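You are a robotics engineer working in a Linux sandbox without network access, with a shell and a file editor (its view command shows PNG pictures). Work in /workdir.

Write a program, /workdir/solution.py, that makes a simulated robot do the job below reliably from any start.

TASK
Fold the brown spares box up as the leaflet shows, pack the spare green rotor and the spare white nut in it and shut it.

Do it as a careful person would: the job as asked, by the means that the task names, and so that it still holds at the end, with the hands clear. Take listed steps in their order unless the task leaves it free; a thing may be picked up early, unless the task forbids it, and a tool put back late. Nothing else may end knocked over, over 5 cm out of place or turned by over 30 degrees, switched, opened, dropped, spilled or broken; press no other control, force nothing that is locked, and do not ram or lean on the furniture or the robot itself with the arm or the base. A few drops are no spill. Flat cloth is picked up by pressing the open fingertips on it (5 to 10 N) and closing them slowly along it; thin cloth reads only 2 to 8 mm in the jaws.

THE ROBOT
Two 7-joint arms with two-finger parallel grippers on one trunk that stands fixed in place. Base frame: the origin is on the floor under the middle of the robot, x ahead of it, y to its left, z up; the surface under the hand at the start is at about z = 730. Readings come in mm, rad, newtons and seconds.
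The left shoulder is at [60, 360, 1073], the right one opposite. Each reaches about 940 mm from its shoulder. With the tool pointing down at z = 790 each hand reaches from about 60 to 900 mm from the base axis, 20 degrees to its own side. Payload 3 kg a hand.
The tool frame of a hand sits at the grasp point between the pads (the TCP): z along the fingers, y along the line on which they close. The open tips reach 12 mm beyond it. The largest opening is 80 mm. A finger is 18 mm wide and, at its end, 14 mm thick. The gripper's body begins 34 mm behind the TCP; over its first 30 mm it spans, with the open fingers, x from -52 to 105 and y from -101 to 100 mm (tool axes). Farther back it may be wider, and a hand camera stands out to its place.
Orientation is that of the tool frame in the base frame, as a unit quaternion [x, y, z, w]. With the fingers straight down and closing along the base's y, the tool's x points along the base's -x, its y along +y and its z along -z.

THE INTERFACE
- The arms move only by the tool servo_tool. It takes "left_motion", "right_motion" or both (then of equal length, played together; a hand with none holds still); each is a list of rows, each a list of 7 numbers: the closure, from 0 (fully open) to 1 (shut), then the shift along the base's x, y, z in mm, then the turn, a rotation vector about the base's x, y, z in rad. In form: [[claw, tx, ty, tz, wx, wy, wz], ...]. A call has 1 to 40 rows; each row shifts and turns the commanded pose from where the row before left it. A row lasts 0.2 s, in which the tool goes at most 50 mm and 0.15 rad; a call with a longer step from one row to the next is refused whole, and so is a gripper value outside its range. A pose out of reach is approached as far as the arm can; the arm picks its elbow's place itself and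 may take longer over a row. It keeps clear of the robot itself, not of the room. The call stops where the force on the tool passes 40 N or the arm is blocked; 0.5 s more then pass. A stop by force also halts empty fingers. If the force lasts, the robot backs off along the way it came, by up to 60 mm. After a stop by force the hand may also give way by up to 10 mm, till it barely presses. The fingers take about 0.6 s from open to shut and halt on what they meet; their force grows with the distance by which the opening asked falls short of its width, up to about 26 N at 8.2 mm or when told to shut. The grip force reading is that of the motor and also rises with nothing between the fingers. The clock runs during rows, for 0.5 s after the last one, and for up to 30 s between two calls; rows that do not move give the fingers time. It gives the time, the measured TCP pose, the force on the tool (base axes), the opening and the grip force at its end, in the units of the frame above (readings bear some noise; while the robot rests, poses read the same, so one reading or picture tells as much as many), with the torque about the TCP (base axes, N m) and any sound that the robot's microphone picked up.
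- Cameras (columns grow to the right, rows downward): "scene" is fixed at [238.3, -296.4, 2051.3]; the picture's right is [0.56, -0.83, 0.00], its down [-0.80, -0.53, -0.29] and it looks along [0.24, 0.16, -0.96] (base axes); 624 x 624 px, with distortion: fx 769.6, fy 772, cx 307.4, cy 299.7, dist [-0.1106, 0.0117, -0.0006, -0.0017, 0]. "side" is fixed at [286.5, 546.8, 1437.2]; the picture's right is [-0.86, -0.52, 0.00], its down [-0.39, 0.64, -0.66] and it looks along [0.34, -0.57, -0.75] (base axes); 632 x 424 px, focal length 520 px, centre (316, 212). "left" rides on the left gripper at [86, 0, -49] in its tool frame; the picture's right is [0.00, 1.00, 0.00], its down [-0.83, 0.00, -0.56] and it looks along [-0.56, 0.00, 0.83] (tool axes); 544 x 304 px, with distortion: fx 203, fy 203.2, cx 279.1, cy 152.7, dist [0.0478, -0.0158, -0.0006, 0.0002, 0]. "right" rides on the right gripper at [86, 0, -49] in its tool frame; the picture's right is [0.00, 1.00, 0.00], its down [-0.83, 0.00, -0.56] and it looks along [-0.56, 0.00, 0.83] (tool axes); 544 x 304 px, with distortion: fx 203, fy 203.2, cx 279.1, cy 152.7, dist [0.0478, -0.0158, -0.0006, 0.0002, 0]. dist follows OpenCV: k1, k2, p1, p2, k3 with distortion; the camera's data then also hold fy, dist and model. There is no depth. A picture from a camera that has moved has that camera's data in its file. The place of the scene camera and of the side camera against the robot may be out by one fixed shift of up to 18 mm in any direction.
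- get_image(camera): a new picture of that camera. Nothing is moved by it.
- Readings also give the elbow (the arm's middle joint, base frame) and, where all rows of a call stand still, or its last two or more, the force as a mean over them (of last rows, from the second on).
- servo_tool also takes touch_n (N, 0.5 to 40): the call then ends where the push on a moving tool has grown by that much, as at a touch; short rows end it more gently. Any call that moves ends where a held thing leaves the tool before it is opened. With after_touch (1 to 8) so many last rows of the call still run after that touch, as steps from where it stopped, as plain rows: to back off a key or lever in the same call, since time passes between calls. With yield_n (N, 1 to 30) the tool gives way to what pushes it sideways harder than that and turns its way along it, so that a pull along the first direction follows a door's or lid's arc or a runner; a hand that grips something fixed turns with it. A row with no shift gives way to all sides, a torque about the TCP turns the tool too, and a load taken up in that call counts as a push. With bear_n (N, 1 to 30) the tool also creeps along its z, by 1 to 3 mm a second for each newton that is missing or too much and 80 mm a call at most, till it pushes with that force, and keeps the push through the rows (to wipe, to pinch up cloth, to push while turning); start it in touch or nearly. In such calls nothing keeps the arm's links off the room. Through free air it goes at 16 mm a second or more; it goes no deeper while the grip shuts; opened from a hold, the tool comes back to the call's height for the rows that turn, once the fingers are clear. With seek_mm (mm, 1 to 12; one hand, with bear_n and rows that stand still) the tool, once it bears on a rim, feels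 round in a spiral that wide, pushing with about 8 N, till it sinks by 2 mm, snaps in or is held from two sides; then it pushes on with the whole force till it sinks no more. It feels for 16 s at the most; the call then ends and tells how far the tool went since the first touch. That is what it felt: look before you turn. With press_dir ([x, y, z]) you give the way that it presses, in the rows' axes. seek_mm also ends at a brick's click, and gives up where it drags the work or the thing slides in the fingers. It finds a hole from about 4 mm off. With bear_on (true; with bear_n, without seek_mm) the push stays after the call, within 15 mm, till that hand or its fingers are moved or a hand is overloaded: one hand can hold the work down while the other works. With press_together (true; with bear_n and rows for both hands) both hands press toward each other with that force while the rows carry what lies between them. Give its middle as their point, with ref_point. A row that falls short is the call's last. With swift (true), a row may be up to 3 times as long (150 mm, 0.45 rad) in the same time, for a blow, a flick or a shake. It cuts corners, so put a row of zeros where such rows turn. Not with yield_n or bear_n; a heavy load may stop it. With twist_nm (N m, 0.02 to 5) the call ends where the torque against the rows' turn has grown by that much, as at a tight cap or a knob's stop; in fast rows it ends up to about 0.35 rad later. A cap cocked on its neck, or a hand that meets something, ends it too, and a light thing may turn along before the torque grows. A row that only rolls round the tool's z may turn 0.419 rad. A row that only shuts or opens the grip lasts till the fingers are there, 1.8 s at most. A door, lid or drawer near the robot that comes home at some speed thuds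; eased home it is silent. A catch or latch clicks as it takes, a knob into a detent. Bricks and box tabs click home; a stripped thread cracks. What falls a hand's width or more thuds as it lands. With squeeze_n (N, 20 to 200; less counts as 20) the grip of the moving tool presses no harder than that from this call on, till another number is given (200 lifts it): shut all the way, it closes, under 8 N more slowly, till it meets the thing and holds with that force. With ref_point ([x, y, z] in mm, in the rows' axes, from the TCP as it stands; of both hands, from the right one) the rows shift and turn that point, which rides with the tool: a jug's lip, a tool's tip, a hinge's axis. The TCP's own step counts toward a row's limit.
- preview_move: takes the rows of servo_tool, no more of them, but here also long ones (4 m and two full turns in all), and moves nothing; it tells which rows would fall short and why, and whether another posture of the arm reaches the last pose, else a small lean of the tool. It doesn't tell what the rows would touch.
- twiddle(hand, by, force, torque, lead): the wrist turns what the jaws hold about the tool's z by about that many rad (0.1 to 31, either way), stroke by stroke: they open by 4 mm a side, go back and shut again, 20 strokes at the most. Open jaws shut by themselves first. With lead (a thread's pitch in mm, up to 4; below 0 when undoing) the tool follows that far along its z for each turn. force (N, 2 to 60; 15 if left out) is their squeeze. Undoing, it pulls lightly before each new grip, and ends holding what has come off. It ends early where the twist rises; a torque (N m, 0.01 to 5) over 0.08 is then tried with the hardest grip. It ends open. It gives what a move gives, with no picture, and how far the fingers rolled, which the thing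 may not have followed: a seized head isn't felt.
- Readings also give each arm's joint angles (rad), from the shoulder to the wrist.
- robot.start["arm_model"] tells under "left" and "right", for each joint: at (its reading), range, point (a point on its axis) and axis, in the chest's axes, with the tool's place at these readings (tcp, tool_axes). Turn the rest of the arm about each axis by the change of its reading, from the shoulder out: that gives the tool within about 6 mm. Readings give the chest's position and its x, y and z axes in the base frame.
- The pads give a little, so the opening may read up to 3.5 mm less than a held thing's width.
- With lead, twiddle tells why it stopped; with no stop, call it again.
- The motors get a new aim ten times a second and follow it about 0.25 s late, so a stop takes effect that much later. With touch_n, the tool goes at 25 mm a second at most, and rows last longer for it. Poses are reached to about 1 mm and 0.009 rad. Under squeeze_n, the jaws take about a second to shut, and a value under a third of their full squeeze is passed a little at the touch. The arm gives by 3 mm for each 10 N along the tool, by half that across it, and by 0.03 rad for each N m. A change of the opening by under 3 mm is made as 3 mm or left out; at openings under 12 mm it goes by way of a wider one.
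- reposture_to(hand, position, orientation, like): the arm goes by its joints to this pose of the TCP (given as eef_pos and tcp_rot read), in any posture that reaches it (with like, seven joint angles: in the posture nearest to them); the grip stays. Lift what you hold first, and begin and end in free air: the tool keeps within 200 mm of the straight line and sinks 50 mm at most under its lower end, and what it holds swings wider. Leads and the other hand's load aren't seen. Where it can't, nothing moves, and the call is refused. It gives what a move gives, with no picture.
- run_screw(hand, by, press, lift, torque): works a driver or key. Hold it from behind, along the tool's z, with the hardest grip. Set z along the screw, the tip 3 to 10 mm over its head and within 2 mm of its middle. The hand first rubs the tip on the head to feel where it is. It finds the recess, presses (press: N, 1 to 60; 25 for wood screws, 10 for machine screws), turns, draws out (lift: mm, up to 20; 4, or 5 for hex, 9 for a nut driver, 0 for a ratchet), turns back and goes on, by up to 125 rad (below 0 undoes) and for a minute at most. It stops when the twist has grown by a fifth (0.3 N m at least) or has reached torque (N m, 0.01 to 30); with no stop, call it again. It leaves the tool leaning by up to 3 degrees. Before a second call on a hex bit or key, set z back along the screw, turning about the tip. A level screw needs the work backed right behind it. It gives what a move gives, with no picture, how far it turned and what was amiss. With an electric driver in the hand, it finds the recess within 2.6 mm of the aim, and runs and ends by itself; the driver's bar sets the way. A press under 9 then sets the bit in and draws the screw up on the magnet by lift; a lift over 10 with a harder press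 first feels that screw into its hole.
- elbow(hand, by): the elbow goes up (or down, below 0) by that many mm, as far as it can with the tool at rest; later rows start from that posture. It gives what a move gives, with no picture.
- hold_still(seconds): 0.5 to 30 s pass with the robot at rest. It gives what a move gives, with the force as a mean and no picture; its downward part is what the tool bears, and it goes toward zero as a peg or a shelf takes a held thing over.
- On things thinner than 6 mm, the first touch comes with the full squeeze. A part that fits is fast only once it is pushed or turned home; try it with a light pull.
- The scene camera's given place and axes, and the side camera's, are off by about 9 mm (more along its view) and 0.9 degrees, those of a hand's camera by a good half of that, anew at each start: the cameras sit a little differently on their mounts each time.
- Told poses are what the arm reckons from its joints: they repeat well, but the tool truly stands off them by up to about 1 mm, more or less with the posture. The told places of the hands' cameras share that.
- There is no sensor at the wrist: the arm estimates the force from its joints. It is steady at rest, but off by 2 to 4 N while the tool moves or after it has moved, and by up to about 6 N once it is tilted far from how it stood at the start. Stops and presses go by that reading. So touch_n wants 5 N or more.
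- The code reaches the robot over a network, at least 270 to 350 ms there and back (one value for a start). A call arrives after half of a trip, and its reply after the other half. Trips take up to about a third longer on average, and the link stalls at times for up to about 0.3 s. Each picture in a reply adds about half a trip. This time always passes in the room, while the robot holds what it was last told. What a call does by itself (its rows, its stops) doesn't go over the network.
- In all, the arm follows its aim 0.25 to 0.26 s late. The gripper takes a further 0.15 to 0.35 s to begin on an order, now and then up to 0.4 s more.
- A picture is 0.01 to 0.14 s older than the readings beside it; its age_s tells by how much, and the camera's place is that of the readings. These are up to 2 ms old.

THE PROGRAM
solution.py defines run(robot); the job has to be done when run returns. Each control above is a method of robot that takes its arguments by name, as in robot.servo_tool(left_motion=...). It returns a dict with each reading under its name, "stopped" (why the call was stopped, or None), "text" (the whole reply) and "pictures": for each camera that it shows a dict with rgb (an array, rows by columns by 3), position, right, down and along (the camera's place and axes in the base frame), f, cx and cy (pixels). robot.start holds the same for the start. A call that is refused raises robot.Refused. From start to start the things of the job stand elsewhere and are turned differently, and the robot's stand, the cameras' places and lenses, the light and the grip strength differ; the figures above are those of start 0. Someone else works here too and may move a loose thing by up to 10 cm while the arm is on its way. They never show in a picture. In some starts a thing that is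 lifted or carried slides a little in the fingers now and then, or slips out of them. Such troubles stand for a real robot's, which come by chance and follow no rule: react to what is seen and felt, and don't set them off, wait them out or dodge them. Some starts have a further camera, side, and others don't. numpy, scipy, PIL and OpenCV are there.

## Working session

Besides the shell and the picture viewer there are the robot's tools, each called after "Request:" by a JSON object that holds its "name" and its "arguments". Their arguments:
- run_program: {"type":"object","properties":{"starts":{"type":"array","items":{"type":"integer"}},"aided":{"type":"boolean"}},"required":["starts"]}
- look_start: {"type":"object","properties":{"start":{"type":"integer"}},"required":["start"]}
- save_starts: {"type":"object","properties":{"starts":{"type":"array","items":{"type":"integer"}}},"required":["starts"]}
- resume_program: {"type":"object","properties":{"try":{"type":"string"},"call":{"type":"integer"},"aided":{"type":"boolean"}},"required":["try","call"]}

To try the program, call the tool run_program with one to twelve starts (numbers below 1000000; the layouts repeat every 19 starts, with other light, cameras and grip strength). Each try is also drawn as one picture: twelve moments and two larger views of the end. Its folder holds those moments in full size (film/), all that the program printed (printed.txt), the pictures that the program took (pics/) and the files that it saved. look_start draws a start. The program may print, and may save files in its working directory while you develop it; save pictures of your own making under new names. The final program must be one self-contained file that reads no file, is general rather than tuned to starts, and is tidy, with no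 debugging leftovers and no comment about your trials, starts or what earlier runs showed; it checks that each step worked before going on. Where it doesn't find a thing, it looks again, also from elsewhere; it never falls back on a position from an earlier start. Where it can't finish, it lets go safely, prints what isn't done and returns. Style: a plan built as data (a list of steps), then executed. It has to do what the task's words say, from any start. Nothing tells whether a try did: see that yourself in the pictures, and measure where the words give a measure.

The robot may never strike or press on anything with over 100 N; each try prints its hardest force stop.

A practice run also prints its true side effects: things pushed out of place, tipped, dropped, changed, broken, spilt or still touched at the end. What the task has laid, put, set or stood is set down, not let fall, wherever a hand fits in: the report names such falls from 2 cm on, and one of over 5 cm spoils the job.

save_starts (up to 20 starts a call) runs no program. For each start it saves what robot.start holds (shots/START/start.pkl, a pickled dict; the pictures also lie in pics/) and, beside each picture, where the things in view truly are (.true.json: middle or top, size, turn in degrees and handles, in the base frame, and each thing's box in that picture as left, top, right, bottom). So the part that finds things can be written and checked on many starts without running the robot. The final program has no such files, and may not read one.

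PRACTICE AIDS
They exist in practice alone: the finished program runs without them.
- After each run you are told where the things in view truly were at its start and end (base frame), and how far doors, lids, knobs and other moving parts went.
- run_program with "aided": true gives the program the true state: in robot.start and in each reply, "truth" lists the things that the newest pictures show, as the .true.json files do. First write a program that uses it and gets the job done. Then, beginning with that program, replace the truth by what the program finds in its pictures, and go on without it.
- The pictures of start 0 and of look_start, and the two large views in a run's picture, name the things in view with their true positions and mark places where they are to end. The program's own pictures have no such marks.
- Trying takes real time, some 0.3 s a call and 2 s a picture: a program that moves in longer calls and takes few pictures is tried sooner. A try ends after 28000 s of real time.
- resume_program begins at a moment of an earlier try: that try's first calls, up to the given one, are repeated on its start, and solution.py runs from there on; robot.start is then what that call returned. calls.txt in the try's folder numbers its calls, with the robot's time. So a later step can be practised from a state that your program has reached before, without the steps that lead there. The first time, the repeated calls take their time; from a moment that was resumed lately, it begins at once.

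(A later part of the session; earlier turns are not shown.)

```bash
cd /workdir && ls && wc -l src/* && cat src/a_head.py
```

```text
B
__pycache__
build.py
card.py
dry.py
kin.py
lib.py
my
pics
prim.py
runs
shots
solution.py
src
start0
  186 src/a_head.py
  165 src/b_arms.py
  242 src/c_vision.py
  414 src/d_steps.py
   66 src/dev.py
   82 src/e_plan.py
   12 src/t.py
   33 src/x_aided.py
   40 src/x_dev.py
 1240 total
"""Fold the brown spares box, pack the rotor and the nut in it and shut it.

One hand pins the card while the other lifts a panel and bends it well past its place, so that it springs back
to about where it belongs. After every step both hand cameras look at the box, and a hinged model of the blank
is fitted to its outline: that gives the pose for the next step and tells whether the last one worked.

Box frame (mm): origin on the table under the middle of the base, u away from the robot, v toward the lid, z up.
Angles are in degrees; a panel that lies flat with its parent is at 0.
"""
import re
from collections import namedtuple
from contextlib import suppress
from functools import partial

import cv2
import numpy as np
from scipy.optimize import least_squares
from scipy.spatial.transform import Rotation

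HANDS = ('left', 'right')
OUTWARD = {'left': 1, 'right': -1}
FAR, NEAR = 1, -1
END = {FAR: 'far', NEAR: 'near'}
TABLE_Z = 730.0
TIP, TIP_HALF_WIDTH, FINGER = 11.7, 9.0, 14.0
CARD = 3.0


class Trouble(Exception):
    """A step can't go on as planned."""


def sin(degrees):
    return np.sin(np.radians(degrees))


def cos(degrees):
    return np.cos(np.radians(degrees))


def turn(axis, degrees):
    return Rotation.from_euler(axis, degrees, degrees=True)


def between(corners, parts):
    """The corners of a path with each leg cut into so many parts, without the first corner."""
    return [point for a, b in zip(corners, corners[1:]) for point in np.linspace(a, b, parts + 1)[1:]]


# ---------------------------------------------------------------------------------------------- the blank

Panel = namedtuple('Panel', 'parent hinge outward outline')


def blank_panels():
    """The die cut, parents before their children."""
    def strip(half, start, end):
        return [(-half, start), (half, start), (half, end), (-half, end)]

    panels = {
        'base': Panel(None, (0, 0), (1, 0), strip(96.5, -89, 89)),
        'front wall': Panel('base', (0, -89), (0, -1), strip(97.5, -89, -137)),
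        'wall top': Panel('front wall', (0, -137), (0, -1), strip(96, -137, -144)),
        'inner wall': Panel('wall top', (0, -144), (0, -1), strip(94, -144, -191)),
        'back wall': Panel('base', (0, 89), (0, 1), strip(97, 89, 137)),
        'lid': Panel('back wall', (0, 137), (0, 1), strip(92, 137, 305.6)),
        'flap': Panel('lid', (0, 305.6), (0, 1), [(-88, 305.6), (88, 305.6), (76, 346), (-76, 346)]),
    }
    for s, end in END.items():
        for name, parent, hinge, outward, outline in (
                ('side', 'base', (96.5, 0), (s, 0), [(96.5, -86), (145, -86), (145, 86), (96.5, 86)]),
                ('front ear', f'{end} side', (120, -86), (0, -1),
                 [(99.5, -86), (99.5, -146.5), (132, -146.5), (143, -127), (143, -86)]),
                ('back ear', f'{end} side', (120, 86), (0, 1), [(99.5, 86), (143, 86), (143, 141.5), (99.5, 141.5)]),
                ('wing', 'lid', (92, 220), (s, 0),
                 [(92, 143), (108, 151), (124, 168), (133, 188), (133, 283), (92, 298)])):
            panels[f'{end} {name}'] = Panel(parent, (s * hinge[0], hinge[1]), outward, [(s * u, v) for u, v in outline])
    return panels


def covers(panel, points):
    """Which of these points of the flat blank lie on the panel."""
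    corners = np.array(panel.outline, float)
    sides, offsets = np.roll(corners, -1, 0) - corners, points[:, None, :2] - corners
    hands = np.sign(sides[:, 0] * offsets[..., 1] - sides[:, 1] * offsets[..., 0])
    return np.abs(hands.sum(1)) == len(corners)


def blank_rim(spacing=9):
    """Points round each panel: the panel's number, the place, the way along and out, and the fold it lies on, if any."""
    rim = []
    for number, (name, panel) in enumerate(PANELS.items()):
        corners = np.array([(u, v, 0) for u, v in panel.outline], float)
        for start, stop in zip(corners, np.roll(corners, -1, 0)):
            length = np.linalg.norm(stop - start)
            along, count = (stop - start) / length, int(length / spacing)
            out = np.cross(along, (0, 0, 1))
            out *= np.sign(out @ (start - corners.mean(0)))
            for share in (np.arange(count) + 0.5) / max(count, 1):
                point = start + share * (stop - start)
                beyond = [other for other in PANELS.values() if covers(other, (point + out)[None])[0]]
                if not any(other.parent == name for other in beyond):
                    rim.append((number, point, along, out, bool(beyond)))
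    return Rim(*map(np.array, zip(*rim)))


Rim = namedtuple('Rim', 'panel point along out crease')
PANELS = blank_panels()
HINGES = [name for name in PANELS if name != 'base']
RIM = blank_rim()


class Box:
    """Where the box stands and how far each panel is folded."""

    def __init__(self, x, y, yaw, angles=None):
        self.x, self.y, self.yaw = x, y, yaw
        self.angles = {**dict.fromkeys(HINGES, 0.0), **(angles or {})}

    @property
    def origin(self):
        return np.array([self.x, self.y, TABLE_Z])

    def to_base(self, points):
        return self.origin + turn('z', self.yaw).apply(points)

    def from_base(self, points):
        return turn('z', -self.yaw).apply(np.asarray(points) - self.origin)

    def carry(self, pose):
        """A hand's pose in the box frame, told in the base frame."""
        return pose._replace(position=self.to_base(pose.position), rotation=turn('z', self.yaw) * pose.rotation)

    def moved(self, dx, dy, dyaw):
        return Box(self.x + dx, self.y + dy, self.yaw + dyaw, self.angles)

    def folded(self, angles):
        return Box(self.x, self.y, self.yaw, {**self.angles, **angles})

    def frames(self):
        """For each panel, the turn and the shift that take its points on the flat blank to the base frame."""
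        axes = [np.radians(self.angles[name]) * np.array([PANELS[name].outward[1], -PANELS[name].outward[0], 0])
                for name in HINGES]
        frames = {'base': (turn('z', self.yaw).as_matrix(), self.origin + (0, 0, CARD / 2))}
        for name, fold in zip(HINGES, Rotation.from_rotvec(axes).as_matrix()):
            (spin, shift), hinge = frames[PANELS[name].parent], np.array([*PANELS[name].hinge, 0])
            frames[name] = spin @ fold, shift + spin @ (hinge - fold @ hinge)
        return [np.array(part) for part in zip(*frames.values())]

    def place(self, points, eye=None):
        """Where points of the flat blank, one for each of the rim's, are now; with an eye, on the face that it sees."""
        spins, shifts = (part[RIM.panel] for part in self.frames())
        placed = np.einsum('nij,nj->ni', spins, points) + shifts
        if eye is not None:
            placed += CARD / 2 * spins[..., 2] * np.sign(np.sum(spins[..., 2] * (eye - placed), 1))[:, None]
        return placed

    def shows(self, eye):
        """How much each point of the rim counts as an edge for this eye: none if hidden, half if its panel is edge-on."""
        points = self.place(RIM.point)
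        shown = 1.0 * (~RIM.crease | (np.array([0, *self.angles.values()])[RIM.panel] > 45))
        for number, (panel, spin, shift) in enumerate(zip(PANELS.values(), *self.frames())):
            source, targets = (eye - shift) @ spin, (points - shift) @ spin
            behind = np.flatnonzero(targets[:, 2] * np.sign(source[2]) < -2.5)
            share = source[2] / (source[2] - targets[behind, 2:])
            shown[behind[covers(panel, source + share * (targets[behind] - source))]] = 0
            shown[RIM.panel == number] *= np.clip(abs(source[2]) / 40, 0.5, 1)
        return shown


def front_chain(wall, top, inner, along):
    """(v, z) on the outer face of the inner wall, so far along it, for these three folds."""
    point, heading = np.array([-89, CARD / 2]), 0
    for fold, length in ((wall, 48), (top, 7), (inner, along)):
        heading += fold
        point = point + length * np.array([-cos(heading), sin(heading)])
    return point - CARD / 2 * np.array([sin(heading), cos(heading)])


def lid_chain(wall, lid, along, off=0.0):
    """(v, z) so far along the lid and so far off its middle plane to the outside."""
    heading = wall + lid
    return np.array([89 + 48 * cos(wall) + along * cos(heading) + off * sin(heading),
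                     CARD / 2 + 48 * sin(wall) + along * sin(heading) - off * cos(heading)])
```

```bash
cd /workdir && cat src/b_arms.py
```

```text
# ----------------------------------------------------------------------------------------------- the arms

Pose = namedtuple('Pose', 'position rotation opening')


def tool(yaw=0, lean=0):
    """Fingers down. At yaw 0 the camera is toward the robot; a lean swings the tips toward +v."""
    return turn('x', lean) * turn('z', yaw) * turn('y', 180)


def own(hand, lean=0):
    """Jaws along u, with the camera, and the lean if any, to the hand's own side."""
    return tool(-90 * OUTWARD[hand], -OUTWARD[hand] * lean)


def tip(point, rotation, opening=0.0, at=(0, 0), depth=TIP):
    """The pose that puts a place on the finger tips (x and y in the tool frame) at this point."""
    return Pose(np.array(point, float) - rotation.apply([*at, depth]), rotation, opening)


def nose(rotation, heading, opening=0.0):
    """The place on the finger tips that comes first along a level heading."""
    x, y, _ = rotation.inv().apply([*heading, 0])
    return (np.sign(x) * TIP_HALF_WIDTH, 0) if abs(x) > abs(y) else (0, np.sign(y) * (FINGER + opening / 2))


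def posture(start, hand, pose, elbow_out):
    """Joint angles that reach a pose with the elbow swung outward, but no farther from the middle than given."""
    model = {key: np.array(value, float) for key, value in start['arm_model'][hand].items()
             if key in ('at', 'range', 'point', 'axis', 'tcp', 'tool_axes')}
    easy = np.radians(EASY_JOINTS[hand])
    axes = model['axis'] / np.linalg.norm(model['axis'], axis=1, keepdims=True)

    def misfit(joints):
        spin, shift = np.eye(3), np.array(start['chest position'], float)
        for index, joint in enumerate(Rotation.from_rotvec(axes * (joints - model['at'])[:, None]).as_matrix()):
            point = model['point'][index]
            shift, spin = shift + spin @ (point - joint @ point), spin @ joint
            if index == 3:
                rise = -OUTWARD[hand] * (spin @ axes[3])[2]
                excess = max(0, OUTWARD[hand] * (shift + spin @ point)[1] - elbow_out)
        twist = pose.rotation.inv() * Rotation.from_matrix(spin @ model['tool_axes'].T)
        return [*(shift + spin @ model['tcp'] - pose.position), *(300 * twist.as_rotvec()),
                30 * (rise - sin(SPLAY)), excess, *(3 * (joints - easy)[[0, 2]])]
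    low, high = model['range'].T.copy()
    low[2] = -0.4
    guesses = [[*easy[:6], roll] for roll in (-1, 1.5)]
    return min((least_squares(misfit, guess, bounds=(low + 0.05, high - 0.05)) for guess in guesses),
               key=lambda fit: round(fit.cost)).x


EASY_JOINTS = {'left': (-60, 30, 70, 140, -45, 35, -50), 'right': (10, 22, 15, 132, -8, 32, -60)}
SPLAY = 30
ELBOW_OUT = {'left': 520, 'right': 385}


class Arms:
    """Plays paths of poses in the base frame and keeps the newest readings."""

    def __init__(self, robot):
        self.robot = robot
        self.reading = robot.start
        self.aim = {hand: self.pose(hand) for hand in HANDS}
        self.clicks = 0

    def pose(self, hand):
        return Pose(np.array(self.reading[f'{hand}_eef_pos'], float),
                    Rotation.from_quat(self.reading[f'{hand}_tcp_rot']), self.opening(hand))

    def opening(self, hand):
        return float(np.clip(self.reading[f'{hand}_gripper_width'], 0, 80))

    def holds(self, hand):
        return self.opening(hand) > self.aim[hand].opening + 1.5

    def force(self, hand):
        return np.array(self.reading[f'{hand}_force'], float)

    def play(self, paths, step=45.0, swing=0.13, restarts=2, **options):
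        """Move along the paths (of equal length) in rows of at most so many mm and rad."""
        stations = self.stations(paths, step, swing)
        while stations:
            batch = stations[:40]
            rows = {f'{hand}_motion': self.rows(self.aim[hand], [s[hand] for s in batch]) for hand in paths}
            self.take(self.robot.servo_tool(**rows, **options))
            stopped = self.reading['stopped']
            if stopped:
                row = re.search(r'row (\d+)', stopped)
                reached = min(int(row.group(1)), len(batch)) - 1 if row else len(batch) - 1
                self.aim.update(batch[reached])
                self.recover(paths, restarts, 'squeeze_n' not in options if 'left the tool' in stopped else step <= 12)
                rest = {hand: [station[hand] for station in stations[reached:]] for hand in paths}
                return self.play(rest, step, swing, restarts - 1, **options)
            self.aim.update(batch[-1])
            if 'out of reach' in self.reading['text']:
                self.settle(paths)
                raise Trouble('a pose is out of reach')
            stations = stations[40:]

    def touch(self, hand, depth):
        """Sink slowly by at most so many mm; tells whether the hand met something."""
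        self.take(self.robot.servo_tool(**{f'{hand}_motion': [[1 - self.aim[hand].opening / 80, 0, 0, -2, 0, 0, 0]]
                                           * round(depth / 2)}, touch_n=6))
        self.settle(HANDS)
        return bool(self.reading['stopped'])

    def settle(self, hands):
        for hand in hands:
            self.aim[hand] = self.pose(hand)._replace(opening=self.aim[hand].opening)

    def recover(self, moving, restarts, harmless=False):
        """A stop eases both hands: press the holding one down again if the move is worth another try."""
        stopped = self.reading['stopped']
        held = {hand: [self.aim[hand]] for hand in HANDS if hand not in moving}
        self.settle(HANDS)
        if not restarts or not (harmless or any(f'({hand} hand)' in stopped for hand in held)):
            raise Trouble(stopped)
        if held:
            self.play(held, step=4, restarts=0)

    def stations(self, paths, step, swing):
        """Cut the paths into rows; each station holds the poses at the end of one row."""
        stations, last = [], {hand: self.aim[hand] for hand in paths}
        for poses in zip(*paths.values()):
            goal = dict(zip(paths, poses))
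            legs = {hand: self.leg(last[hand], goal[hand]) for hand in paths}
            parts = max(max(np.linalg.norm(shift) / step, np.linalg.norm(spin) / swing) for shift, spin in legs.values())
            parts = max(1, int(np.ceil(parts - 1e-6)))
            for share in np.arange(1, parts + 1) / parts:
                stations.append({hand: Pose(last[hand].position + share * shift,
                                            Rotation.from_rotvec(share * spin) * last[hand].rotation, goal[hand].opening)
                                 for hand, (shift, spin) in legs.items()})
            last = goal
        return stations

    @staticmethod
    def leg(start, goal):
        return goal.position - start.position, (goal.rotation * start.rotation.inv()).as_rotvec()

    def rows(self, start, poses):
        return [[float(1 - goal.opening / 80), *map(float, np.concatenate(self.leg(last, goal)))]
                for last, goal in zip([start] + poses, poses)]

    def take(self, reading):
        self.reading = reading
        self.clicks += ''.join(re.findall(r'heard:.*', reading['text'])).count('click')

    def fly(self, hand, pose, tuck=0, restarts=2):
        """Go through free air, if possible by the joints, which keeps the elbows off each other and off the walls."""
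        pose = pose._replace(opening=self.aim[hand].opening)
        joints = posture(self.robot.start, hand, pose, ELBOW_OUT[hand] - tuck)
        try:
            self.take(self.robot.reposture_to(hand=hand, position=pose.position.tolist(),
                                              orientation=pose.rotation.as_quat().tolist(), like=joints.tolist()))
        except self.robot.Refused:
            return self.play({hand: [pose]})
        if self.reading['stopped']:
            self.recover([hand], restarts)
            return self.fly(hand, pose, tuck, restarts - 1)
        self.aim[hand] = pose

    def picture(self, camera):
        return self.robot.get_image(camera=camera)['pictures'][camera]
```

```bash
cd /workdir && cat src/c_vision.py
```

```text
# ----------------------------------------------------------------------------------------------- the eyes

class View:
    """A hand camera's picture. Colours are log ratios against the card's own, so that light and cast drop out."""

    def __init__(self, picture, mount, card_colour=(0, 0)):
        self.picture, self.mount = picture, mount
        self.axes = np.array([picture['right'], picture['down'], picture['along']], float)
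        red, self.shade, blue = cv2.split(np.log(cv2.GaussianBlur(picture['rgb'].astype('f4'), (0, 0), 0.8) + 2))
        self.red, self.yellow = (cv2.GaussianBlur(ratio, (0, 0), 1.0) - float(card)
                                 for ratio, card in zip((red - self.shade, self.shade - blue), card_colour))
        rows, columns = np.indices(red.shape)
        fingers = (rows > picture['cy'] + 0.2 * picture['f']) & (abs(columns - picture['cx']) > 0.3 * picture['f'])
        self.clear = (~fingers).astype('f4')
        self.brown = ((self.red > -0.06) & (self.yellow < 0.5)).astype('f4')
        self.card = self.brown * (self.yellow > -0.08) * np.clip(1.3 - (self.red - 0.53 * self.yellow) / 0.07, 0, 1)
        self.evidence = (2 * self.card - 1) * self.clear

    @property
    def eye(self):
        return self.picture['position'] + self.mount[:3] @ self.axes

    def project(self, points, mount=None):
        mount = self.mount if mount is None else mount
        local = ((points - self.picture['position']) @ self.axes.T - mount[:3]) @ cv2.Rodrigues(np.radians(mount[3:]))[0]
        x, y = (np.clip(local[..., axis] / np.maximum(local[..., 2], 1), -1.5, 1.5) for axis in (0, 1))
        k1, k2, p1, p2, k3 = self.picture.get('dist', np.zeros(5))
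        r2 = x * x + y * y
        swell = 1 + r2 * (k1 + r2 * (k2 + r2 * k3))
        x, y = x * swell + 2 * p1 * x * y + p2 * (r2 + 2 * x * x), y * swell + 2 * p2 * x * y + p1 * (r2 + 2 * y * y)
        return np.stack([self.picture['cx'] + self.picture['f'] * x,
                         self.picture['cy'] + self.picture.get('fy', self.picture['f']) * y], -1)

    @staticmethod
    def read(image, pixels):
        """The image's values at a table of pixels, and 0 outside it."""
        return cv2.remap(image, pixels.astype('f4'), None, cv2.INTER_LINEAR)

    def edges(self, box, reach):
        """The box's rim in the picture, with the strength of the picture's edge at each pixel across it."""
        pixels, ahead, outside = (self.project(box.place(RIM.point + step, self.eye)) for step in (0, RIM.along, RIM.out))
        normals = (ahead - pixels) @ [[0, 1], [-1, 0]]
        lengths = np.linalg.norm(normals, axis=1) + 1e-9
        normals *= (np.sign(np.sum(normals * (outside - pixels), 1)) / lengths)[:, None]
        across = pixels[:, None] + normals[:, None] * np.arange(-reach - 1, reach + 2)[:, None]
        shade, card = self.read(self.shade, across), self.read(self.card, across)
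        strength = abs(shade[:, 2:] - shade[:, :-2]) / 0.3 + np.maximum(0, card[:, :-2] - card[:, 2:])
        seen = box.shows(self.eye) * (self.read(self.clear, across).min(1) > 0.99)
        return Edges(pixels, normals, seen * lengths, strength)

    def card_covered(self, box):
        """The pixels of card that the box covers, less those of anything else."""
        covered = np.zeros(self.card.shape, 'u1')
        for panel, spin, shift in zip(PANELS.values(), *box.frames()):
            corners = self.project(np.array(panel.outline) @ spin[:, :2].T + shift)
            cv2.fillPoly(covered, [np.round(8 * corners).astype('i4')], 1, shift=3)
        return float(self.evidence[covered > 0].sum())


Edges = namedtuple('Edges', 'pixels normals weights strength')


def table_grid(xs, ys, z=TABLE_Z):
    return np.stack(np.meshgrid(xs, ys, [z], indexing='ij'), -1)[:, :, 0]


def card_colour(views):
    """The commonest warm colour in the middle of the table: card is far more even than wood."""
    grid = table_grid(np.arange(420, 660, 4), np.arange(-120, 300, 4))
    red, yellow, clear = np.concatenate(
        [[view.read(image, view.project(grid)).ravel() for image in (view.red, view.yellow, view.clear)] for view in views], 1)
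    middles = np.arange(0, 0.6, 0.005)
    counts = np.histogram2d(red, yellow, 2 * [np.append(middles, 0.6) - 0.0025], weights=clear)[0]
    peak = np.unravel_index(cv2.GaussianBlur(counts, (0, 0), 1.5).argmax(), counts.shape)
    return middles[list(peak)]


def match_area(views, box):
    """Shift and turn the box, in ever finer steps, till its panels cover most card and least of all else."""
    evidence = [cv2.GaussianBlur(view.evidence, (0, 0), 2) for view in views]
    for step, count in ((16, 10), (6, 3)):
        steps, best = step * np.arange(-count, count + 1), []
        shifts = table_grid(steps, steps, 0).reshape(-1, 1, 3)
        for yaw in steps / 4:
            points = box.moved(0, 0, yaw).place(RIM.point - 6 * RIM.out)[::3] + shifts
            scores = sum(view.read(image, view.project(points)).sum(1) for view, image in zip(views, evidence))
            best.append((scores.max(), *shifts[scores.argmax(), 0, :2], yaw))
        box = box.moved(*max(best)[1:])
    for move in 2 * ((3, 0, 0), (0, 3, 0), (0, 0, 0.7)):
        box = max((box.moved(*count * np.array(move)) for count in range(-10, 11)),
                  key=lambda trial: sum(view.card_covered(trial) for view in views))
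    return box


def match_edges(views, box, reaches, mounts=()):
    """Draw the box's rim onto the nearest edges; the camera mounts given are corrected along with it."""
    def trial(view, change):
        for index, mount in enumerate(mounts):
            if mount is view.mount:
                return mount + change[3 + 6 * index:9 + 6 * index]
        return view.mount

    def misfit(change):
        moved = box.moved(*change[:3])
        gaps = [weights * np.sum((view.project(moved.place(RIM.point, view.eye), trial(view, change)) - found) * normals, 1)
                for view, (found, normals, weights) in zip(views, matches)]
        priors = [(mount + change[3 + 6 * index:9 + 6 * index]) / MOUNT_SPREAD for index, mount in enumerate(mounts)]
        return np.concatenate([np.arctan(np.concatenate(gaps)), *priors])

    for reach in reaches:
        matches, offsets = [], np.arange(-reach, reach + 1)
        for view in views:
            pixels, normals, weights, strength = view.edges(box, reach)
            liking = (strength * (1 - 0.5 * (offsets / reach) ** 2) + 1e-6) ** 8
            near = liking * (abs(offsets - offsets[liking.argmax(1), None]) <= 1)
            found = pixels + normals * (near @ offsets / near.sum(1))[:, None]
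            matches.append((found, normals, np.sqrt(weights) * np.clip(strength.max(1) - 0.2, 0, 1) * 2 / reach))
        change = least_squares(misfit, np.zeros(3 + 6 * len(mounts)), max_nfev=6).x
        box = box.moved(*change[:3])
        for index, mount in enumerate(mounts):
            mount += change[3 + 6 * index:9 + 6 * index]
    return box


MOUNT_SPREAD = np.array([3, 3, 7, 0.35, 0.35, 0.35])


def support(views, box):
    """How well the box explains the pictures: its rim lies on edges and its panels on card."""
    total = 0
    for view in views:
        edges = view.edges(box, 1)
        total += edges.weights @ (np.minimum((edges.strength * (0.7, 1, 0.7)).max(1), 1) - 0.4) + AREA * view.card_covered(box)
    return total


AREA = 0.015


def match_folds(views, box, names, turns):
    """Try these turns on each fold in turn; a panel is also turned with the next one kept in its heading."""
    moves = [{name: 1} for name in names] + [{PANELS[name].parent: 1, name: -1} for name in names
                                             if PANELS[name].parent in names and PANELS[name].outward == PANELS[PANELS[name].parent].outward]
    for move in moves:
        trials = [(box.folded({name: box.angles[name] + sign * by for name, sign in move.items()}), abs(by)) for by in turns]
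        box = max((trial for trial in trials if all(-14 < trial[0].angles[name] < 125 for name in move)),
                  key=lambda trial: support(views, trial[0]) - 0.01 * trial[1])[0]
    return box


def fit_box(views, box, expected):
    """Fit the box from its folds as they were and as they should be now, and take the better fit."""
    fits = []
    for guess in (box, box.folded(expected))[:1 + bool(expected)]:
        guess = match_edges(views, match_area(views, guess), (8, 4))
        for turns in (range(-120, 121, 5), range(-24, 25, 4), range(-4, 5)):
            guess = match_edges(views, match_folds(views, guess, expected, turns), (3,))
        fits.append(guess)
    return max(fits, key=lambda fit: support(views, fit))


def fit_quality(views, box):
    """The share of the rim that lies on an edge, or 0 if little of it is in view."""
    edges = [view.edges(box, 2) for view in views]
    weights, strength = (np.concatenate(part) for part in zip(*[(edge.weights, edge.strength.max(1)) for edge in edges]))
    return weights @ (strength > 0.45) / max(weights.sum(), 60)


def ring(image, radius):
    return np.array([np.roll(image, (round(radius * cos(a)), round(radius * sin(a))), (0, 1)) for a in range(0, 360, 30)])


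def rotor_likeness(view, pixels):
    """A dark hole with green all round it."""
    green = view.read(((view.red < -0.15) & (view.yellow > 0.25)).astype('f4'), pixels)
    shade = view.read(view.shade, pixels)
    return cv2.GaussianBlur(ring(green, 10).min(0) * np.clip(np.median(ring(shade, 8), 0) - shade, 0, 1), (0, 0), 1.2) / 0.2


def nut_likeness(view, pixels):
    """A small colourless disc that is lighter than all round it."""
    plain = view.read(((abs(view.red + 0.16) < 0.12) & (view.yellow < -0.1)).astype('f4'), pixels)
    blue, clear = view.read(view.shade - view.yellow, pixels), view.read(view.clear, pixels)
    inner = ring(blue, 8)
    contrast = np.clip(inner.min(0) - ring(blue, 20), 0, 0.7).mean(0)
    alone = np.clip(5 * (inner.mean(0) - ring(cv2.dilate(blue, np.ones((9, 9))), 25).max(0)), 0, 1)
    return cv2.GaussianBlur(ring(plain, 6).mean(0) * ring(clear, 20).min(0) * np.minimum(contrast, alone), (0, 0), 2) / 0.3


def spot(view, likeness, middle, reach):
    """The likeliest place within so many mm (x, y) of the middle and at its height, if it is likely at all."""
    grid = table_grid(*[np.arange(centre - half - 30, centre + half + 30) for centre, half in zip(middle, reach)], middle[2])
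    scores = likeness(view, view.project(grid))[30:-30, 30:-30]
    return grid[30:-30, 30:-30].reshape(-1, 3)[scores.argmax()] if scores.max() > 1 else None


class Eyes:
    """The hand cameras, what has been learnt about their mounts and colours, and a map of what is in the way."""

    CELL, CORNER = 4, np.array([100, -500])

    def __init__(self, arms):
        self.arms = arms
        self.mounts, self.colours, self.depths = {}, {}, None

    def view(self, hand, picture=None):
        return View(picture or self.arms.picture(hand), self.mounts[hand], self.colours[hand])

    def calibrate(self, rounds, guess):
        """The flat blank, seen by each hand from two sides, shows how each camera sits on its mount."""
        for hand in HANDS:
            self.mounts[hand] = np.zeros(6)
            self.colours[hand] = card_colour([View(pictures[hand], self.mounts[hand]) for pictures in rounds])
        views = [self.view(hand, pictures[hand]) for pictures in rounds for hand in HANDS]
        box = match_edges(views, match_area(views, guess), (10, 6, 4, 2, 2), list(self.mounts.values()))
        self.chart(views)
        return box if min(fit_quality(views[:2], box), fit_quality(views[2:], box)) > GOOD_FIT else None

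    def chart(self, views):
        """How deep each place lies in something that is neither table nor card; below 0, how far clear of it."""
        grid = table_grid(*[corner + self.CELL * np.arange(320) for corner in self.CORNER])
        blocked = np.any([view.read(view.clear * (1 - view.brown), view.project(grid)) > 0.5 for view in views], 0)
        blocked = cv2.morphologyEx(blocked.astype('u1'), cv2.MORPH_OPEN, np.ones((3, 3)))
        inside, outside = (cv2.distanceTransform(image, cv2.DIST_L2, 3) for image in (blocked, 1 - blocked))
        self.depths = self.CELL * (inside - outside)

    def crowding(self, room, box):
        """By how many mm a step would be short of room or of reach with the box here; below 0, what it has to spare."""
        cells = np.clip(np.round((box.to_base(room.points)[:, :2] - self.CORNER) / self.CELL).astype(int), 0, 319)
        return max(self.depths[tuple(cells.T)].max(), room.nearest - box.x, box.x - 612, -35 - box.y, box.y - 120)


GOOD_FIT = 0.65
Room = namedtuple('Room', 'nearest points')


def room(nearest, *patches):
    """How near to the robot a step can be done, and the patches (u from, u to, v from, v to) it needs free."""
    return Room(nearest, np.concatenate([table_grid(np.linspace(*patch[:2], 25), np.linspace(*patch[2:], 25), 0).reshape(-1, 3)
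                                         for patch in patches]))
```

```bash
cd /workdir && cat src/d_steps.py
```

```text
# ------------------------------------------------------------------------------------- moves about the box

CRUISE = 125


class Job:
    """The arms, the eyes and what is known about the box; poses are given in the box frame."""

    def __init__(self, robot):
        self.arms = Arms(robot)
        self.eyes = Eyes(self.arms)
        self.box = self.views = None

    def go(self, hand, *poses, **options):
        self.go_both({hand: poses}, **options)

    def go_both(self, paths, **options):
        self.arms.play({hand: [self.box.carry(pose) for pose in poses] for hand, poses in paths.items()}, **options)

    def in_box_frame(self, pose):
        return Pose(self.box.from_base(pose.position), turn('z', -self.box.yaw) * pose.rotation, pose.opening)

    def aim(self, hand):
        return self.in_box_frame(self.arms.aim[hand])

    def felt(self, hand, at=(0, 0)):
        """Where a place on the finger tips is, by the arm's readings."""
        pose = self.in_box_frame(self.arms.pose(hand))
        return pose.position + pose.rotation.apply([*at, TIP])

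    def hover(self, hand, goal, cruise=CRUISE, tuck=0):
        """Go straight up and then across, to above the goal."""
        if self.aim(hand).position[2] < cruise - 1:
            self.go(hand, raised(self.aim(hand), cruise))
        self.arms.fly(hand, self.box.carry(raised(goal, cruise)), tuck)

    def reach(self, hand, goal, cruise=CRUISE, tuck=0):
        self.hover(hand, goal, cruise, tuck)
        self.go(hand, raised(goal, cruise), raised(goal, goal.position[2] + 15), goal)

    def pin(self, hand, point, rotation, opening=80.0, at=(0, 0), force=24.0, tuck=0):
        """Press the finger tips on the card and leave them there."""
        def pose(rise):
            return tip(np.add(point, (0, 0, rise)), rotation, opening, at)
        self.reach(hand, pose(8), tuck=tuck)
        idle = self.arms.force(hand)[2]
        inward = self.box.from_base([60, 360 * OUTWARD[hand], TABLE_Z + point[2]]) - point
        give = np.array([0, 0, -1]) + 0.3 * inward / np.linalg.norm(inward)
        depth, missing = 0.0, force
        while missing > 4 and depth < 16:
            depth += min(missing / 2.6, 10)
            self.go(hand, pose(0)._replace(position=pose(0).position + depth * give), step=3.5)
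            missing = force - (self.arms.force(hand)[2] - idle)
        if missing > force / 2 or abs(self.felt(hand, at)[2] - point[2]) > 6:
            raise Trouble('the card is not where the hand was to hold it')

    def lift_off(self, cruise):
        """Lift both hands and part them or, if one arm is in the other's way, take each by itself up and outward."""
        def above(hand, out):
            pose = raised(self.aim(hand), cruise)
            return pose._replace(position=pose.position + (0, out * OUTWARD[hand], 0))
        for hand in HANDS:
            if self.arms.holds(hand):
                with suppress(Trouble):
                    self.go(hand, self.aim(hand)._replace(opening=self.arms.opening(hand) + 14))
        try:
            self.go_both({'left': [above('left', 0), above('left', 80)], 'right': pause(above('right', 0), 2)})
        except Trouble:
            for hand in 2 * HANDS:
                with suppress(Trouble):
                    self.go(hand, above(hand, 25))

    def stand_back(self, cruise=CRUISE):
        """Lift both hands off and take them to where their cameras see the whole box."""
        self.lift_off(cruise)
        views = {hand: tip((max(0, 510 - self.box.x), v, 180), own(hand), 80) for hand, v in (('left', 300), ('right', -140))}
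        for hand in sorted(HANDS, key=lambda h: -OUTWARD[h] * (views[h].position - self.aim(h).position)[1]):
            self.hover(hand, views[hand], cruise)
        self.go_both({hand: pause(views[hand], 2) for hand in HANDS})

    def pictures_from(self, places, shift):
        for hand, (x, y, z, yaw) in places.items():
            self.arms.fly(hand, Pose(np.array([x + shift[0], y + shift[1], z], float), tool(yaw), 80))
        return {hand: self.arms.picture(hand) for hand in HANDS}

    def survey(self):
        """Find the blank, from other places again if need be."""
        for shift in SURVEY_SHIFTS:
            self.box = self.eyes.calibrate([self.pictures_from(places, shift) for places in SURVEY], Box(530, 2 * shift[1], 0))
            if self.box:
                return
        raise Trouble('the flat blank is nowhere to be seen')

    def look(self, expected):
        """Stand back and fit the box to what the hands see; if that fails, look from higher up."""
        self.stand_back()
        views = [self.eyes.view(hand) for hand in HANDS]
        for shift in (*SURVEY_SHIFTS, None):
            box = fit_box(views, self.box, expected)
            if fit_quality(views, box) > GOOD_FIT:
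                self.box, self.views = box, views
                return
            if shift:
                views = [self.eyes.view(*shot) for shot in self.pictures_from(SURVEY[1], shift).items()]
        raise Trouble('the box is nowhere to be seen')

    def find(self, spare):
        """Look for a spare from high up, from one place after another, and then from right above it."""
        def seen_from(place, middle, reach):
            self.arms.fly('right', Pose(np.array(place, float), picking(place), 80))
            return spot(self.eyes.view('right'), spare.likeness, (*middle[:2], TABLE_Z + spare.seen_at), reach)
        for place in SEARCH:
            seen = seen_from(place, (520, -130), (260, 420))
            for _ in range(3):
                if seen is None:
                    break
                above = (*seen[:2], TABLE_Z + 140)
                seen = seen_from(above, seen, (110, 110))
                if seen is not None and np.hypot(*(seen - above)[:2]) < 25:
                    return seen
        raise Trouble(f'the {spare.name} is nowhere to be seen')

    def packed(self, spare):
        seen = spot(self.views[1], spare.likeness, self.box.origin + (0, 0, spare.seen_at), (110, 110))
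        return seen is not None and np.all(abs(self.box.from_base(seen)[:2]) < 82)


SURVEY = [{'left': (470, 230, 950, 0), 'right': (500, -100, 950, 0)},
          {'left': (520, 320, 960, -90), 'right': (520, -150, 950, 90)}]
SURVEY_SHIFTS = ((0, 0), (50, 60), (30, -60))
SEARCH = ((510, -200, 960), (500, -380, 950), (440, -140, 930), (600, -60, 950))


def raised(pose, z):
    return pose._replace(position=np.array([*pose.position[:2], max(pose.position[2], z)]))


def pause(pose, rows=4):
    return [pose] * rows


class Edge:
    """The free edge of a panel, worked by a shut hand; places are (distance out from the crease, height)."""

    def __init__(self, job, hand, crease, outward, length, rotation):
        self.job, self.hand, self.length, self.rotation = job, hand, length, rotation
        self.crease, self.outward = np.array(crease, float), np.array(outward, float)
        self.floor = 0.0

    def pose(self, out, z):
        return tip((*(self.crease + out * self.outward), z), self.rotation, at=nose(self.rotation, -self.outward))

    def felt(self):
        place = self.job.felt(self.hand, nose(self.rotation, -self.outward))
        return (place[:2] - self.crease) @ self.outward, place[2]

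    def go(self, *places, **options):
        self.job.go(self.hand, *[self.pose(*place) for place in places], **options)

    def engage(self):
        """Feel the card's height, skim the table up to the edge and press on it."""
        length = self.length
        self.job.reach(self.hand, self.pose(length - 22, 9))
        self.go((length - 22, 0.5), step=3)
        skim = self.felt()[1] - CARD + 0.7
        self.floor = skim + 1.2
        self.go((length - 22, 9), (length + 6, 9), (length + 6, self.floor), step=10)
        for _ in range(3):
            error = self.felt()[1] - skim
            if abs(error) < 0.25:
                break
            self.floor -= error
            self.go((length + 6, self.floor))
        self.go((length - 1, self.floor), (length - 6, self.floor + 0.5), step=3)
        return self.felt()[0] - length

    def pry(self, top=56):
        """Lift the flat panel by the friction on its edge, so that it stays a little raised."""
        self.crease = self.crease + self.outward * self.engage()
        length = self.length
        self.go(*[(length * cos(a) - 4 - 5 * sin(a), self.floor + (length - 1.8) * sin(a)) for a in np.linspace(0, top, 9)], step=10)
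        self.go((length + 10, length * sin(top)), step=20)

    def sweep(self, start, stop, dig):
        """Push the raised panel over from one angle to another, and let it come back."""
        length, reach = self.length, self.length - 7

        def place(a):
            if a <= 85:
                return length * cos(a) + 1.5 * sin(a) - 3, 1.5 + length * sin(a) - 7
            return reach * cos(a) - sin(a), 1.5 + reach * sin(a) - 1.5 * cos(a) - dig * max(0, -cos(a))
        self.go((length + 10, length + 10), (length + 8, place(start)[1]), step=20)
        self.go(*[place(a) for a in np.linspace(start, stop, int((stop - start) / 10) + 2)], step=10)
        self.go(*[place(a) for a in np.arange(stop, 88, -15)], (15, length - 3), (15, length + 30), step=14)

    def fold(self, start, stop, dig, rotation=None):
        if start < 22:
            self.pry()
            start = 16
        else:
            self.job.reach(self.hand, self.pose(self.length + 10, self.length + 10))
        self.rotation = rotation or self.rotation
        self.sweep(start, stop, dig)


# ---------------------------------------------------------------------------------------------- the steps

def near_side_hands(box):
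    """The hand that reaches the near side without crossing the other arm, and the other one."""
    return HANDS if box.yaw < 8 else HANDS[::-1]


def slide(job, home):
    """Take the box by a wall that stands and move it to where it lies square and has room."""
    if job.box.angles['front wall'] > 75:
        hand, grip, wide = 'right', tip((0, -85.5, 32), tool(180)), 34
    else:
        hand = near_side_hands(job.box)[0]
        grip, wide = tip((-96.5, 20 * OUTWARD[hand], 26), own(hand)), 60
    job.reach(hand, grip._replace(opening=wide))
    job.go(hand, *pause(grip))
    if not job.arms.holds(hand):
        raise Trouble('the fingers missed the wall')
    way = [Box(*place) for place in between([(box.x, box.y, box.yaw) for box in (job.box, home)], 6)]
    job.arms.play({hand: [box.carry(grip) for box in way]}, step=15, swing=0.06)
    job.box = home
    job.go(hand, *pause(grip._replace(opening=wide)), raised(grip._replace(opening=wide), 80), step=15)


def fold_side(job, s):
    """The holder's palm must stay clear of the side that is swept over and of the one that already stands."""
    if s == NEAR:
        worker, holder = near_side_hands(job.box)
        job.pin(holder, (55, 28 * OUTWARD[holder], CARD), own(holder, 16), at=(TIP_HALF_WIDTH, 0))
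    else:
        worker = 'right'
        job.pin('left', (-76, 30, CARD), tool())
    edge = Edge(job, worker, (96.5 * s, 45 * OUTWARD[worker]), (s, 0), 48.5, own(worker, 12))
    edge.fold(job.box.angles[f'{END[s]} side'], 152, dig=2)


EAR_SWING = [(142, 128), (115, 130), (95, 130), (78, 124), (64, 113), (55, 99), (52, 81)]


def swing_ear(job, hand, s, front, way, height):
    """Push an ear round with the shut fingers along a level way, and come back."""
    def pose(u, v, z=height):
        return tip((s * u, -v if front else v, z), own(hand))
    job.reach(hand, pose(*way[0]))
    job.go(hand, *[pose(*place) for place in way[1:]], step=12)
    job.go(hand, *[pose(*place) for place in way[-2:4:-1]], pose(58, 125), pose(60, 132, 90), step=15)


def turn_front_ears(job):
    job.pin('left', (-17, 120, CARD), tool(), force=17)
    for s in (NEAR, FAR):
        if job.box.angles[f'{END[s]} front ear'] < 40:
            swing_ear(job, 'right', s, True, EAR_SWING, 36)


def turn_back_ears(job, again=False):
    job.pin('right', (0, -86, 51), own('right', 10), force=15)
    for s in (NEAR, FAR):
        if again or job.box.angles[f'{END[s]} back ear'] < 78:
            swing_ear(job, 'left', s, False, EAR_SWING[:-1] + [(52, 73), (58, 55), (68, 50), (77, 50)], 34)


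def roll_front_wall(job):
    """Stand the front wall up, roll it over the ears and pinch the inner wall home."""
    hand, u, rotation, gap = 'right', 50, tool(180), 44
    ahead = nose(rotation, (0, 1))[1] / FINGER

    def outer(v, z, opening=gap):
        return tip((u, v, z), rotation, opening, nose(rotation, (0, 1), opening))

    def inner(v, z, opening=gap):
        return tip((u, v, z), rotation, opening, (0, ahead * opening / 2))

    def behind(wall, top, fold):
        place = front_chain(wall, top, fold, 49.5) - (0, 5) if wall + top + fold < 90 else front_chain(wall, top, fold, 44.5)
        return outer(*(place + 2 * np.array([cos(wall), -sin(wall)])))

    job.pin('left', (-17, 120, CARD), tool(), force=23)
    edge = Edge(job, hand, (0, -89), (0, -1), 105, rotation)
    found = edge.engage() + 105
    edge.go(*[(found + out, edge.floor + z) for out, z in ((-5.5, 0), (-5.5, 6), (-5.5, 13), (-6.5, 26), (-12, 42), (-19, 54))],
            step=10)
    edge.go((111, 54), (111, 8), step=15)
    job.go(hand, outer(-200, 3)._replace(opening=0), *pause(outer(-200, 3)), step=15)
    job.go(hand, outer(-189, 2), outer(-188, 10), outer(-186, 20), step=6)
    job.go(hand, *[behind(*folds) for folds in ((15, 12, 10), (21, 19, 14), (28, 32, 14))], step=10)
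    job.go(hand, *[behind(*folds) for folds in ((35, 44, 14), (48, 46, 14), (60, 46, 14))], step=10)
    job.go(hand, *[behind(*folds) for folds in ((72, 46, 14), (80, 46, 14))], step=10)
    job.go(hand, *[behind(80, top, 14) for top in (58, 70, 84)], step=6)
    job.go(hand, inner(-55, 44), step=4)
    job.go(hand, inner(-55, 50.5), step=4)
    for _ in range(3):
        job.go(hand, inner(-47, 50.5), inner(-59, 50.5), step=4)
    job.go(hand, inner(-47, 50.5), step=4)
    job.go(hand, inner(-45, 50.5, 48), inner(-43, 50.5, 52), inner(-41, 50.5, 56), inner(-38, 50.5, 60), step=3)
    job.go(hand, inner(-40, 50, 60), inner(-41, 43, 60), inner(-43, 36, 57), step=4)
    job.go(hand, inner(-46, 29, 50), inner(-50, 22, 42), step=4, restarts=4)
    job.go(hand, inner(-53, 15, 39), inner(-56, 10, 36), inner(-61, 5.5, 30), inner(-68, 6, 22), inner(-75, 7.5, 13), step=3,
           restarts=4)
    job.go(hand, *pause(tip((u, -85.5, 8), rotation), 5))
    job.go(hand, *pause(tip((u, -85, 8), rotation, 24), 5), tip((u, -85, 70), rotation, 24))
    job.go(hand, *pause(tip((u, -84, 70), rotation)), tip((u, -84, 57), rotation))
    job.go(hand, tip((u, -84, 40), rotation), step=2)


def fold_wing(job, s):
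    job.pin('right', (-15 * s, 170, CARD), own('right', 18), 70, at=(TIP_HALF_WIDTH, 0))
    edge = Edge(job, 'left', (92 * s, 268), (s, 0), 41, own('left', 12))
    edge.fold(job.box.angles[f'{END[s]} wing'], 172, dig=4)


def fold_flap(job):
    job.pin('right', (0, 170, CARD), own('right', 18), 70, at=(TIP_HALF_WIDTH, 0))
    edge = Edge(job, 'left', (0, 305.6), (0, 1), 40.4, tool())
    edge.fold(job.box.angles['flap'], 140, dig=2, rotation=own('left', 12))


def raise_back_wall(job):
    """Lead the lid up by its flap, held taut so that the back wall's crease takes the fold."""
    def pose(wall, lid, lean, opening=0.0, back=0.0):
        return tip((-25, *lid_chain(wall, lid, 168.6)), tool(0, lean), opening, depth=26 + back)

    def lead(*way):
        job.go('left', *[pose(*folds) for folds in between(way, 4)], step=12, squeeze_n=20)

    def let_go(folds):
        job.go('left', *pause(pose(*folds, 56)), pose(*folds, 56, 60), step=15)

    job.pin('right', (-96.5, -35, 49.5), own('right', 25), 0, at=(TIP_HALF_WIDTH, FINGER / 2), force=22)
    start, trial, top, rest = (job.box.angles['back wall'], job.box.angles['lid'], 0), (28, 20, 24), (70, 20, 41), (28, 15, 25)
    job.reach('left', pose(*start, 56), 170)
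    job.go('left', *pause(pose(*start)), squeeze_n=20)
    idle = job.arms.force('left')
    lead(start, (10, 18, 10), trial)
    if np.linalg.norm(job.arms.force('left') - idle) > 10:
        lead(trial, (2, 12, 5))
        let_go((2, 12, 5))
        job.look({'lid': 8})
        turn_back_ears(job, again=True)
        raise Trouble('a back ear was in the way')
    lead(trial, (50, 20, 35), top)
    lead(top, (50, 18, 33), rest)
    let_go(rest)


Spare = namedtuple('Spare', 'name likeness seen_at width height grip place')
ROTOR = Spare('rotor', rotor_likeness, 26, 32, 24, 11, (-27, 0))
NUT = Spare('nut', nut_likeness, 15, 28, 18, 11, (56, 0))


def picking(place):
    """The hand's turn over the tray: the farther to the right, the more its short side is that way."""
    return tool(np.interp(place[1], (-440, -250), (-90, -20)))


def pack(job, spare):
    """Feel for the spare's top, take it by its sides and set it down in the box."""
    seen = job.find(spare)
    hand, found, wide = 'right', job.box.from_base(seen), spare.width + 22

    def pose(z, opening=0.0):
        return tip((*found[:2], z), turn('z', -job.box.yaw) * picking(seen), opening)

    def inside(z):
        return tip((*spare.place, z), tool(-20))
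    job.reach(hand, pose(spare.height + 18))
    if not job.arms.touch(hand, 22):
        raise Trouble(f'the {spare.name} is not where it was seen')
    top = job.felt(hand)[2]
    job.go(hand, pose(top + 8), pose(top + 8, wide), pose(top - spare.grip, wide), step=8)
    job.go(hand, *pause(pose(top - spare.grip), 3), squeeze_n=20)
    if abs(job.arms.opening(hand) - spare.width) > 10:
        raise Trouble(f'the fingers missed the {spare.name}')
    down = CARD + spare.height - spare.grip
    try:
        job.go(hand, pose(down + 62), inside(down + 62), inside(down + 12), step=20, squeeze_n=20)
    finally:
        if job.arms.holds(hand):
            job.arms.touch(hand, 78)
    loose = job.aim(hand)._replace(opening=spare.width + 10)
    job.go(hand, loose, raised(loose, 80), step=15)


def shut_lid(job):
    """Push the lid over from behind with one hand while the other holds the box and then tucks the flap in."""
    slant = own('right', 25)

    def pusher(wall, lid, along, off=CARD / 2):
        rotation = own('left', np.interp(wall + lid, (115, 150), (40, 18)))
        corner = TIP_HALF_WIDTH * abs(rotation.apply([1, 0, 0]) @ (0, sin(wall + lid), -cos(wall + lid)))
        return tip((30, *lid_chain(wall, lid, along, off + corner)), rotation)

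    def tucker(v, z):
        return tip((-15, v, z), slant, 60, at=(-TIP_HALF_WIDTH, 0))

    job.pin('right', (-15, -86, 51), slant, 60, at=(TIP_HALF_WIDTH, 0), force=20, tuck=30)
    wall, lid = job.box.angles['back wall'], job.box.angles['lid']
    job.go('left', tip((0, 340, 200), own('left', 20)), pusher(wall, lid, 195, 30), pusher(wall, lid, 150, 22))
    way = [(wall, lid, 150), (35, 20, 145), (50, 25, 138), (65, 30, 130), (80, 33, 125), (88, 35, 125)]
    job.go('left', *[pusher(*p) for p in between(way, 3)], step=14)
    job.go('right', tucker(-78, 68), tucker(-130, 76), step=10)
    job.go('left', *[pusher(90, a, 115) for a in (41, 45, 51, 55, 61, 65, 68, 72)], step=10)
    job.go('right', tucker(-74, 74), step=8)
    job.go_both({'left': [pusher(90, 76, 115), pusher(90, 80, 115)], 'right': [tucker(-74, 65), tucker(-77, 62)]}, step=5)
    job.go('right', tucker(-108, 70), tucker(-115, 90), step=10)
    job.go('left', *[pusher(90, a, 115) for a in (84, 87, 90, 92)], step=5)
    job.go('left', raised(job.aim('left'), 90), step=5)
```

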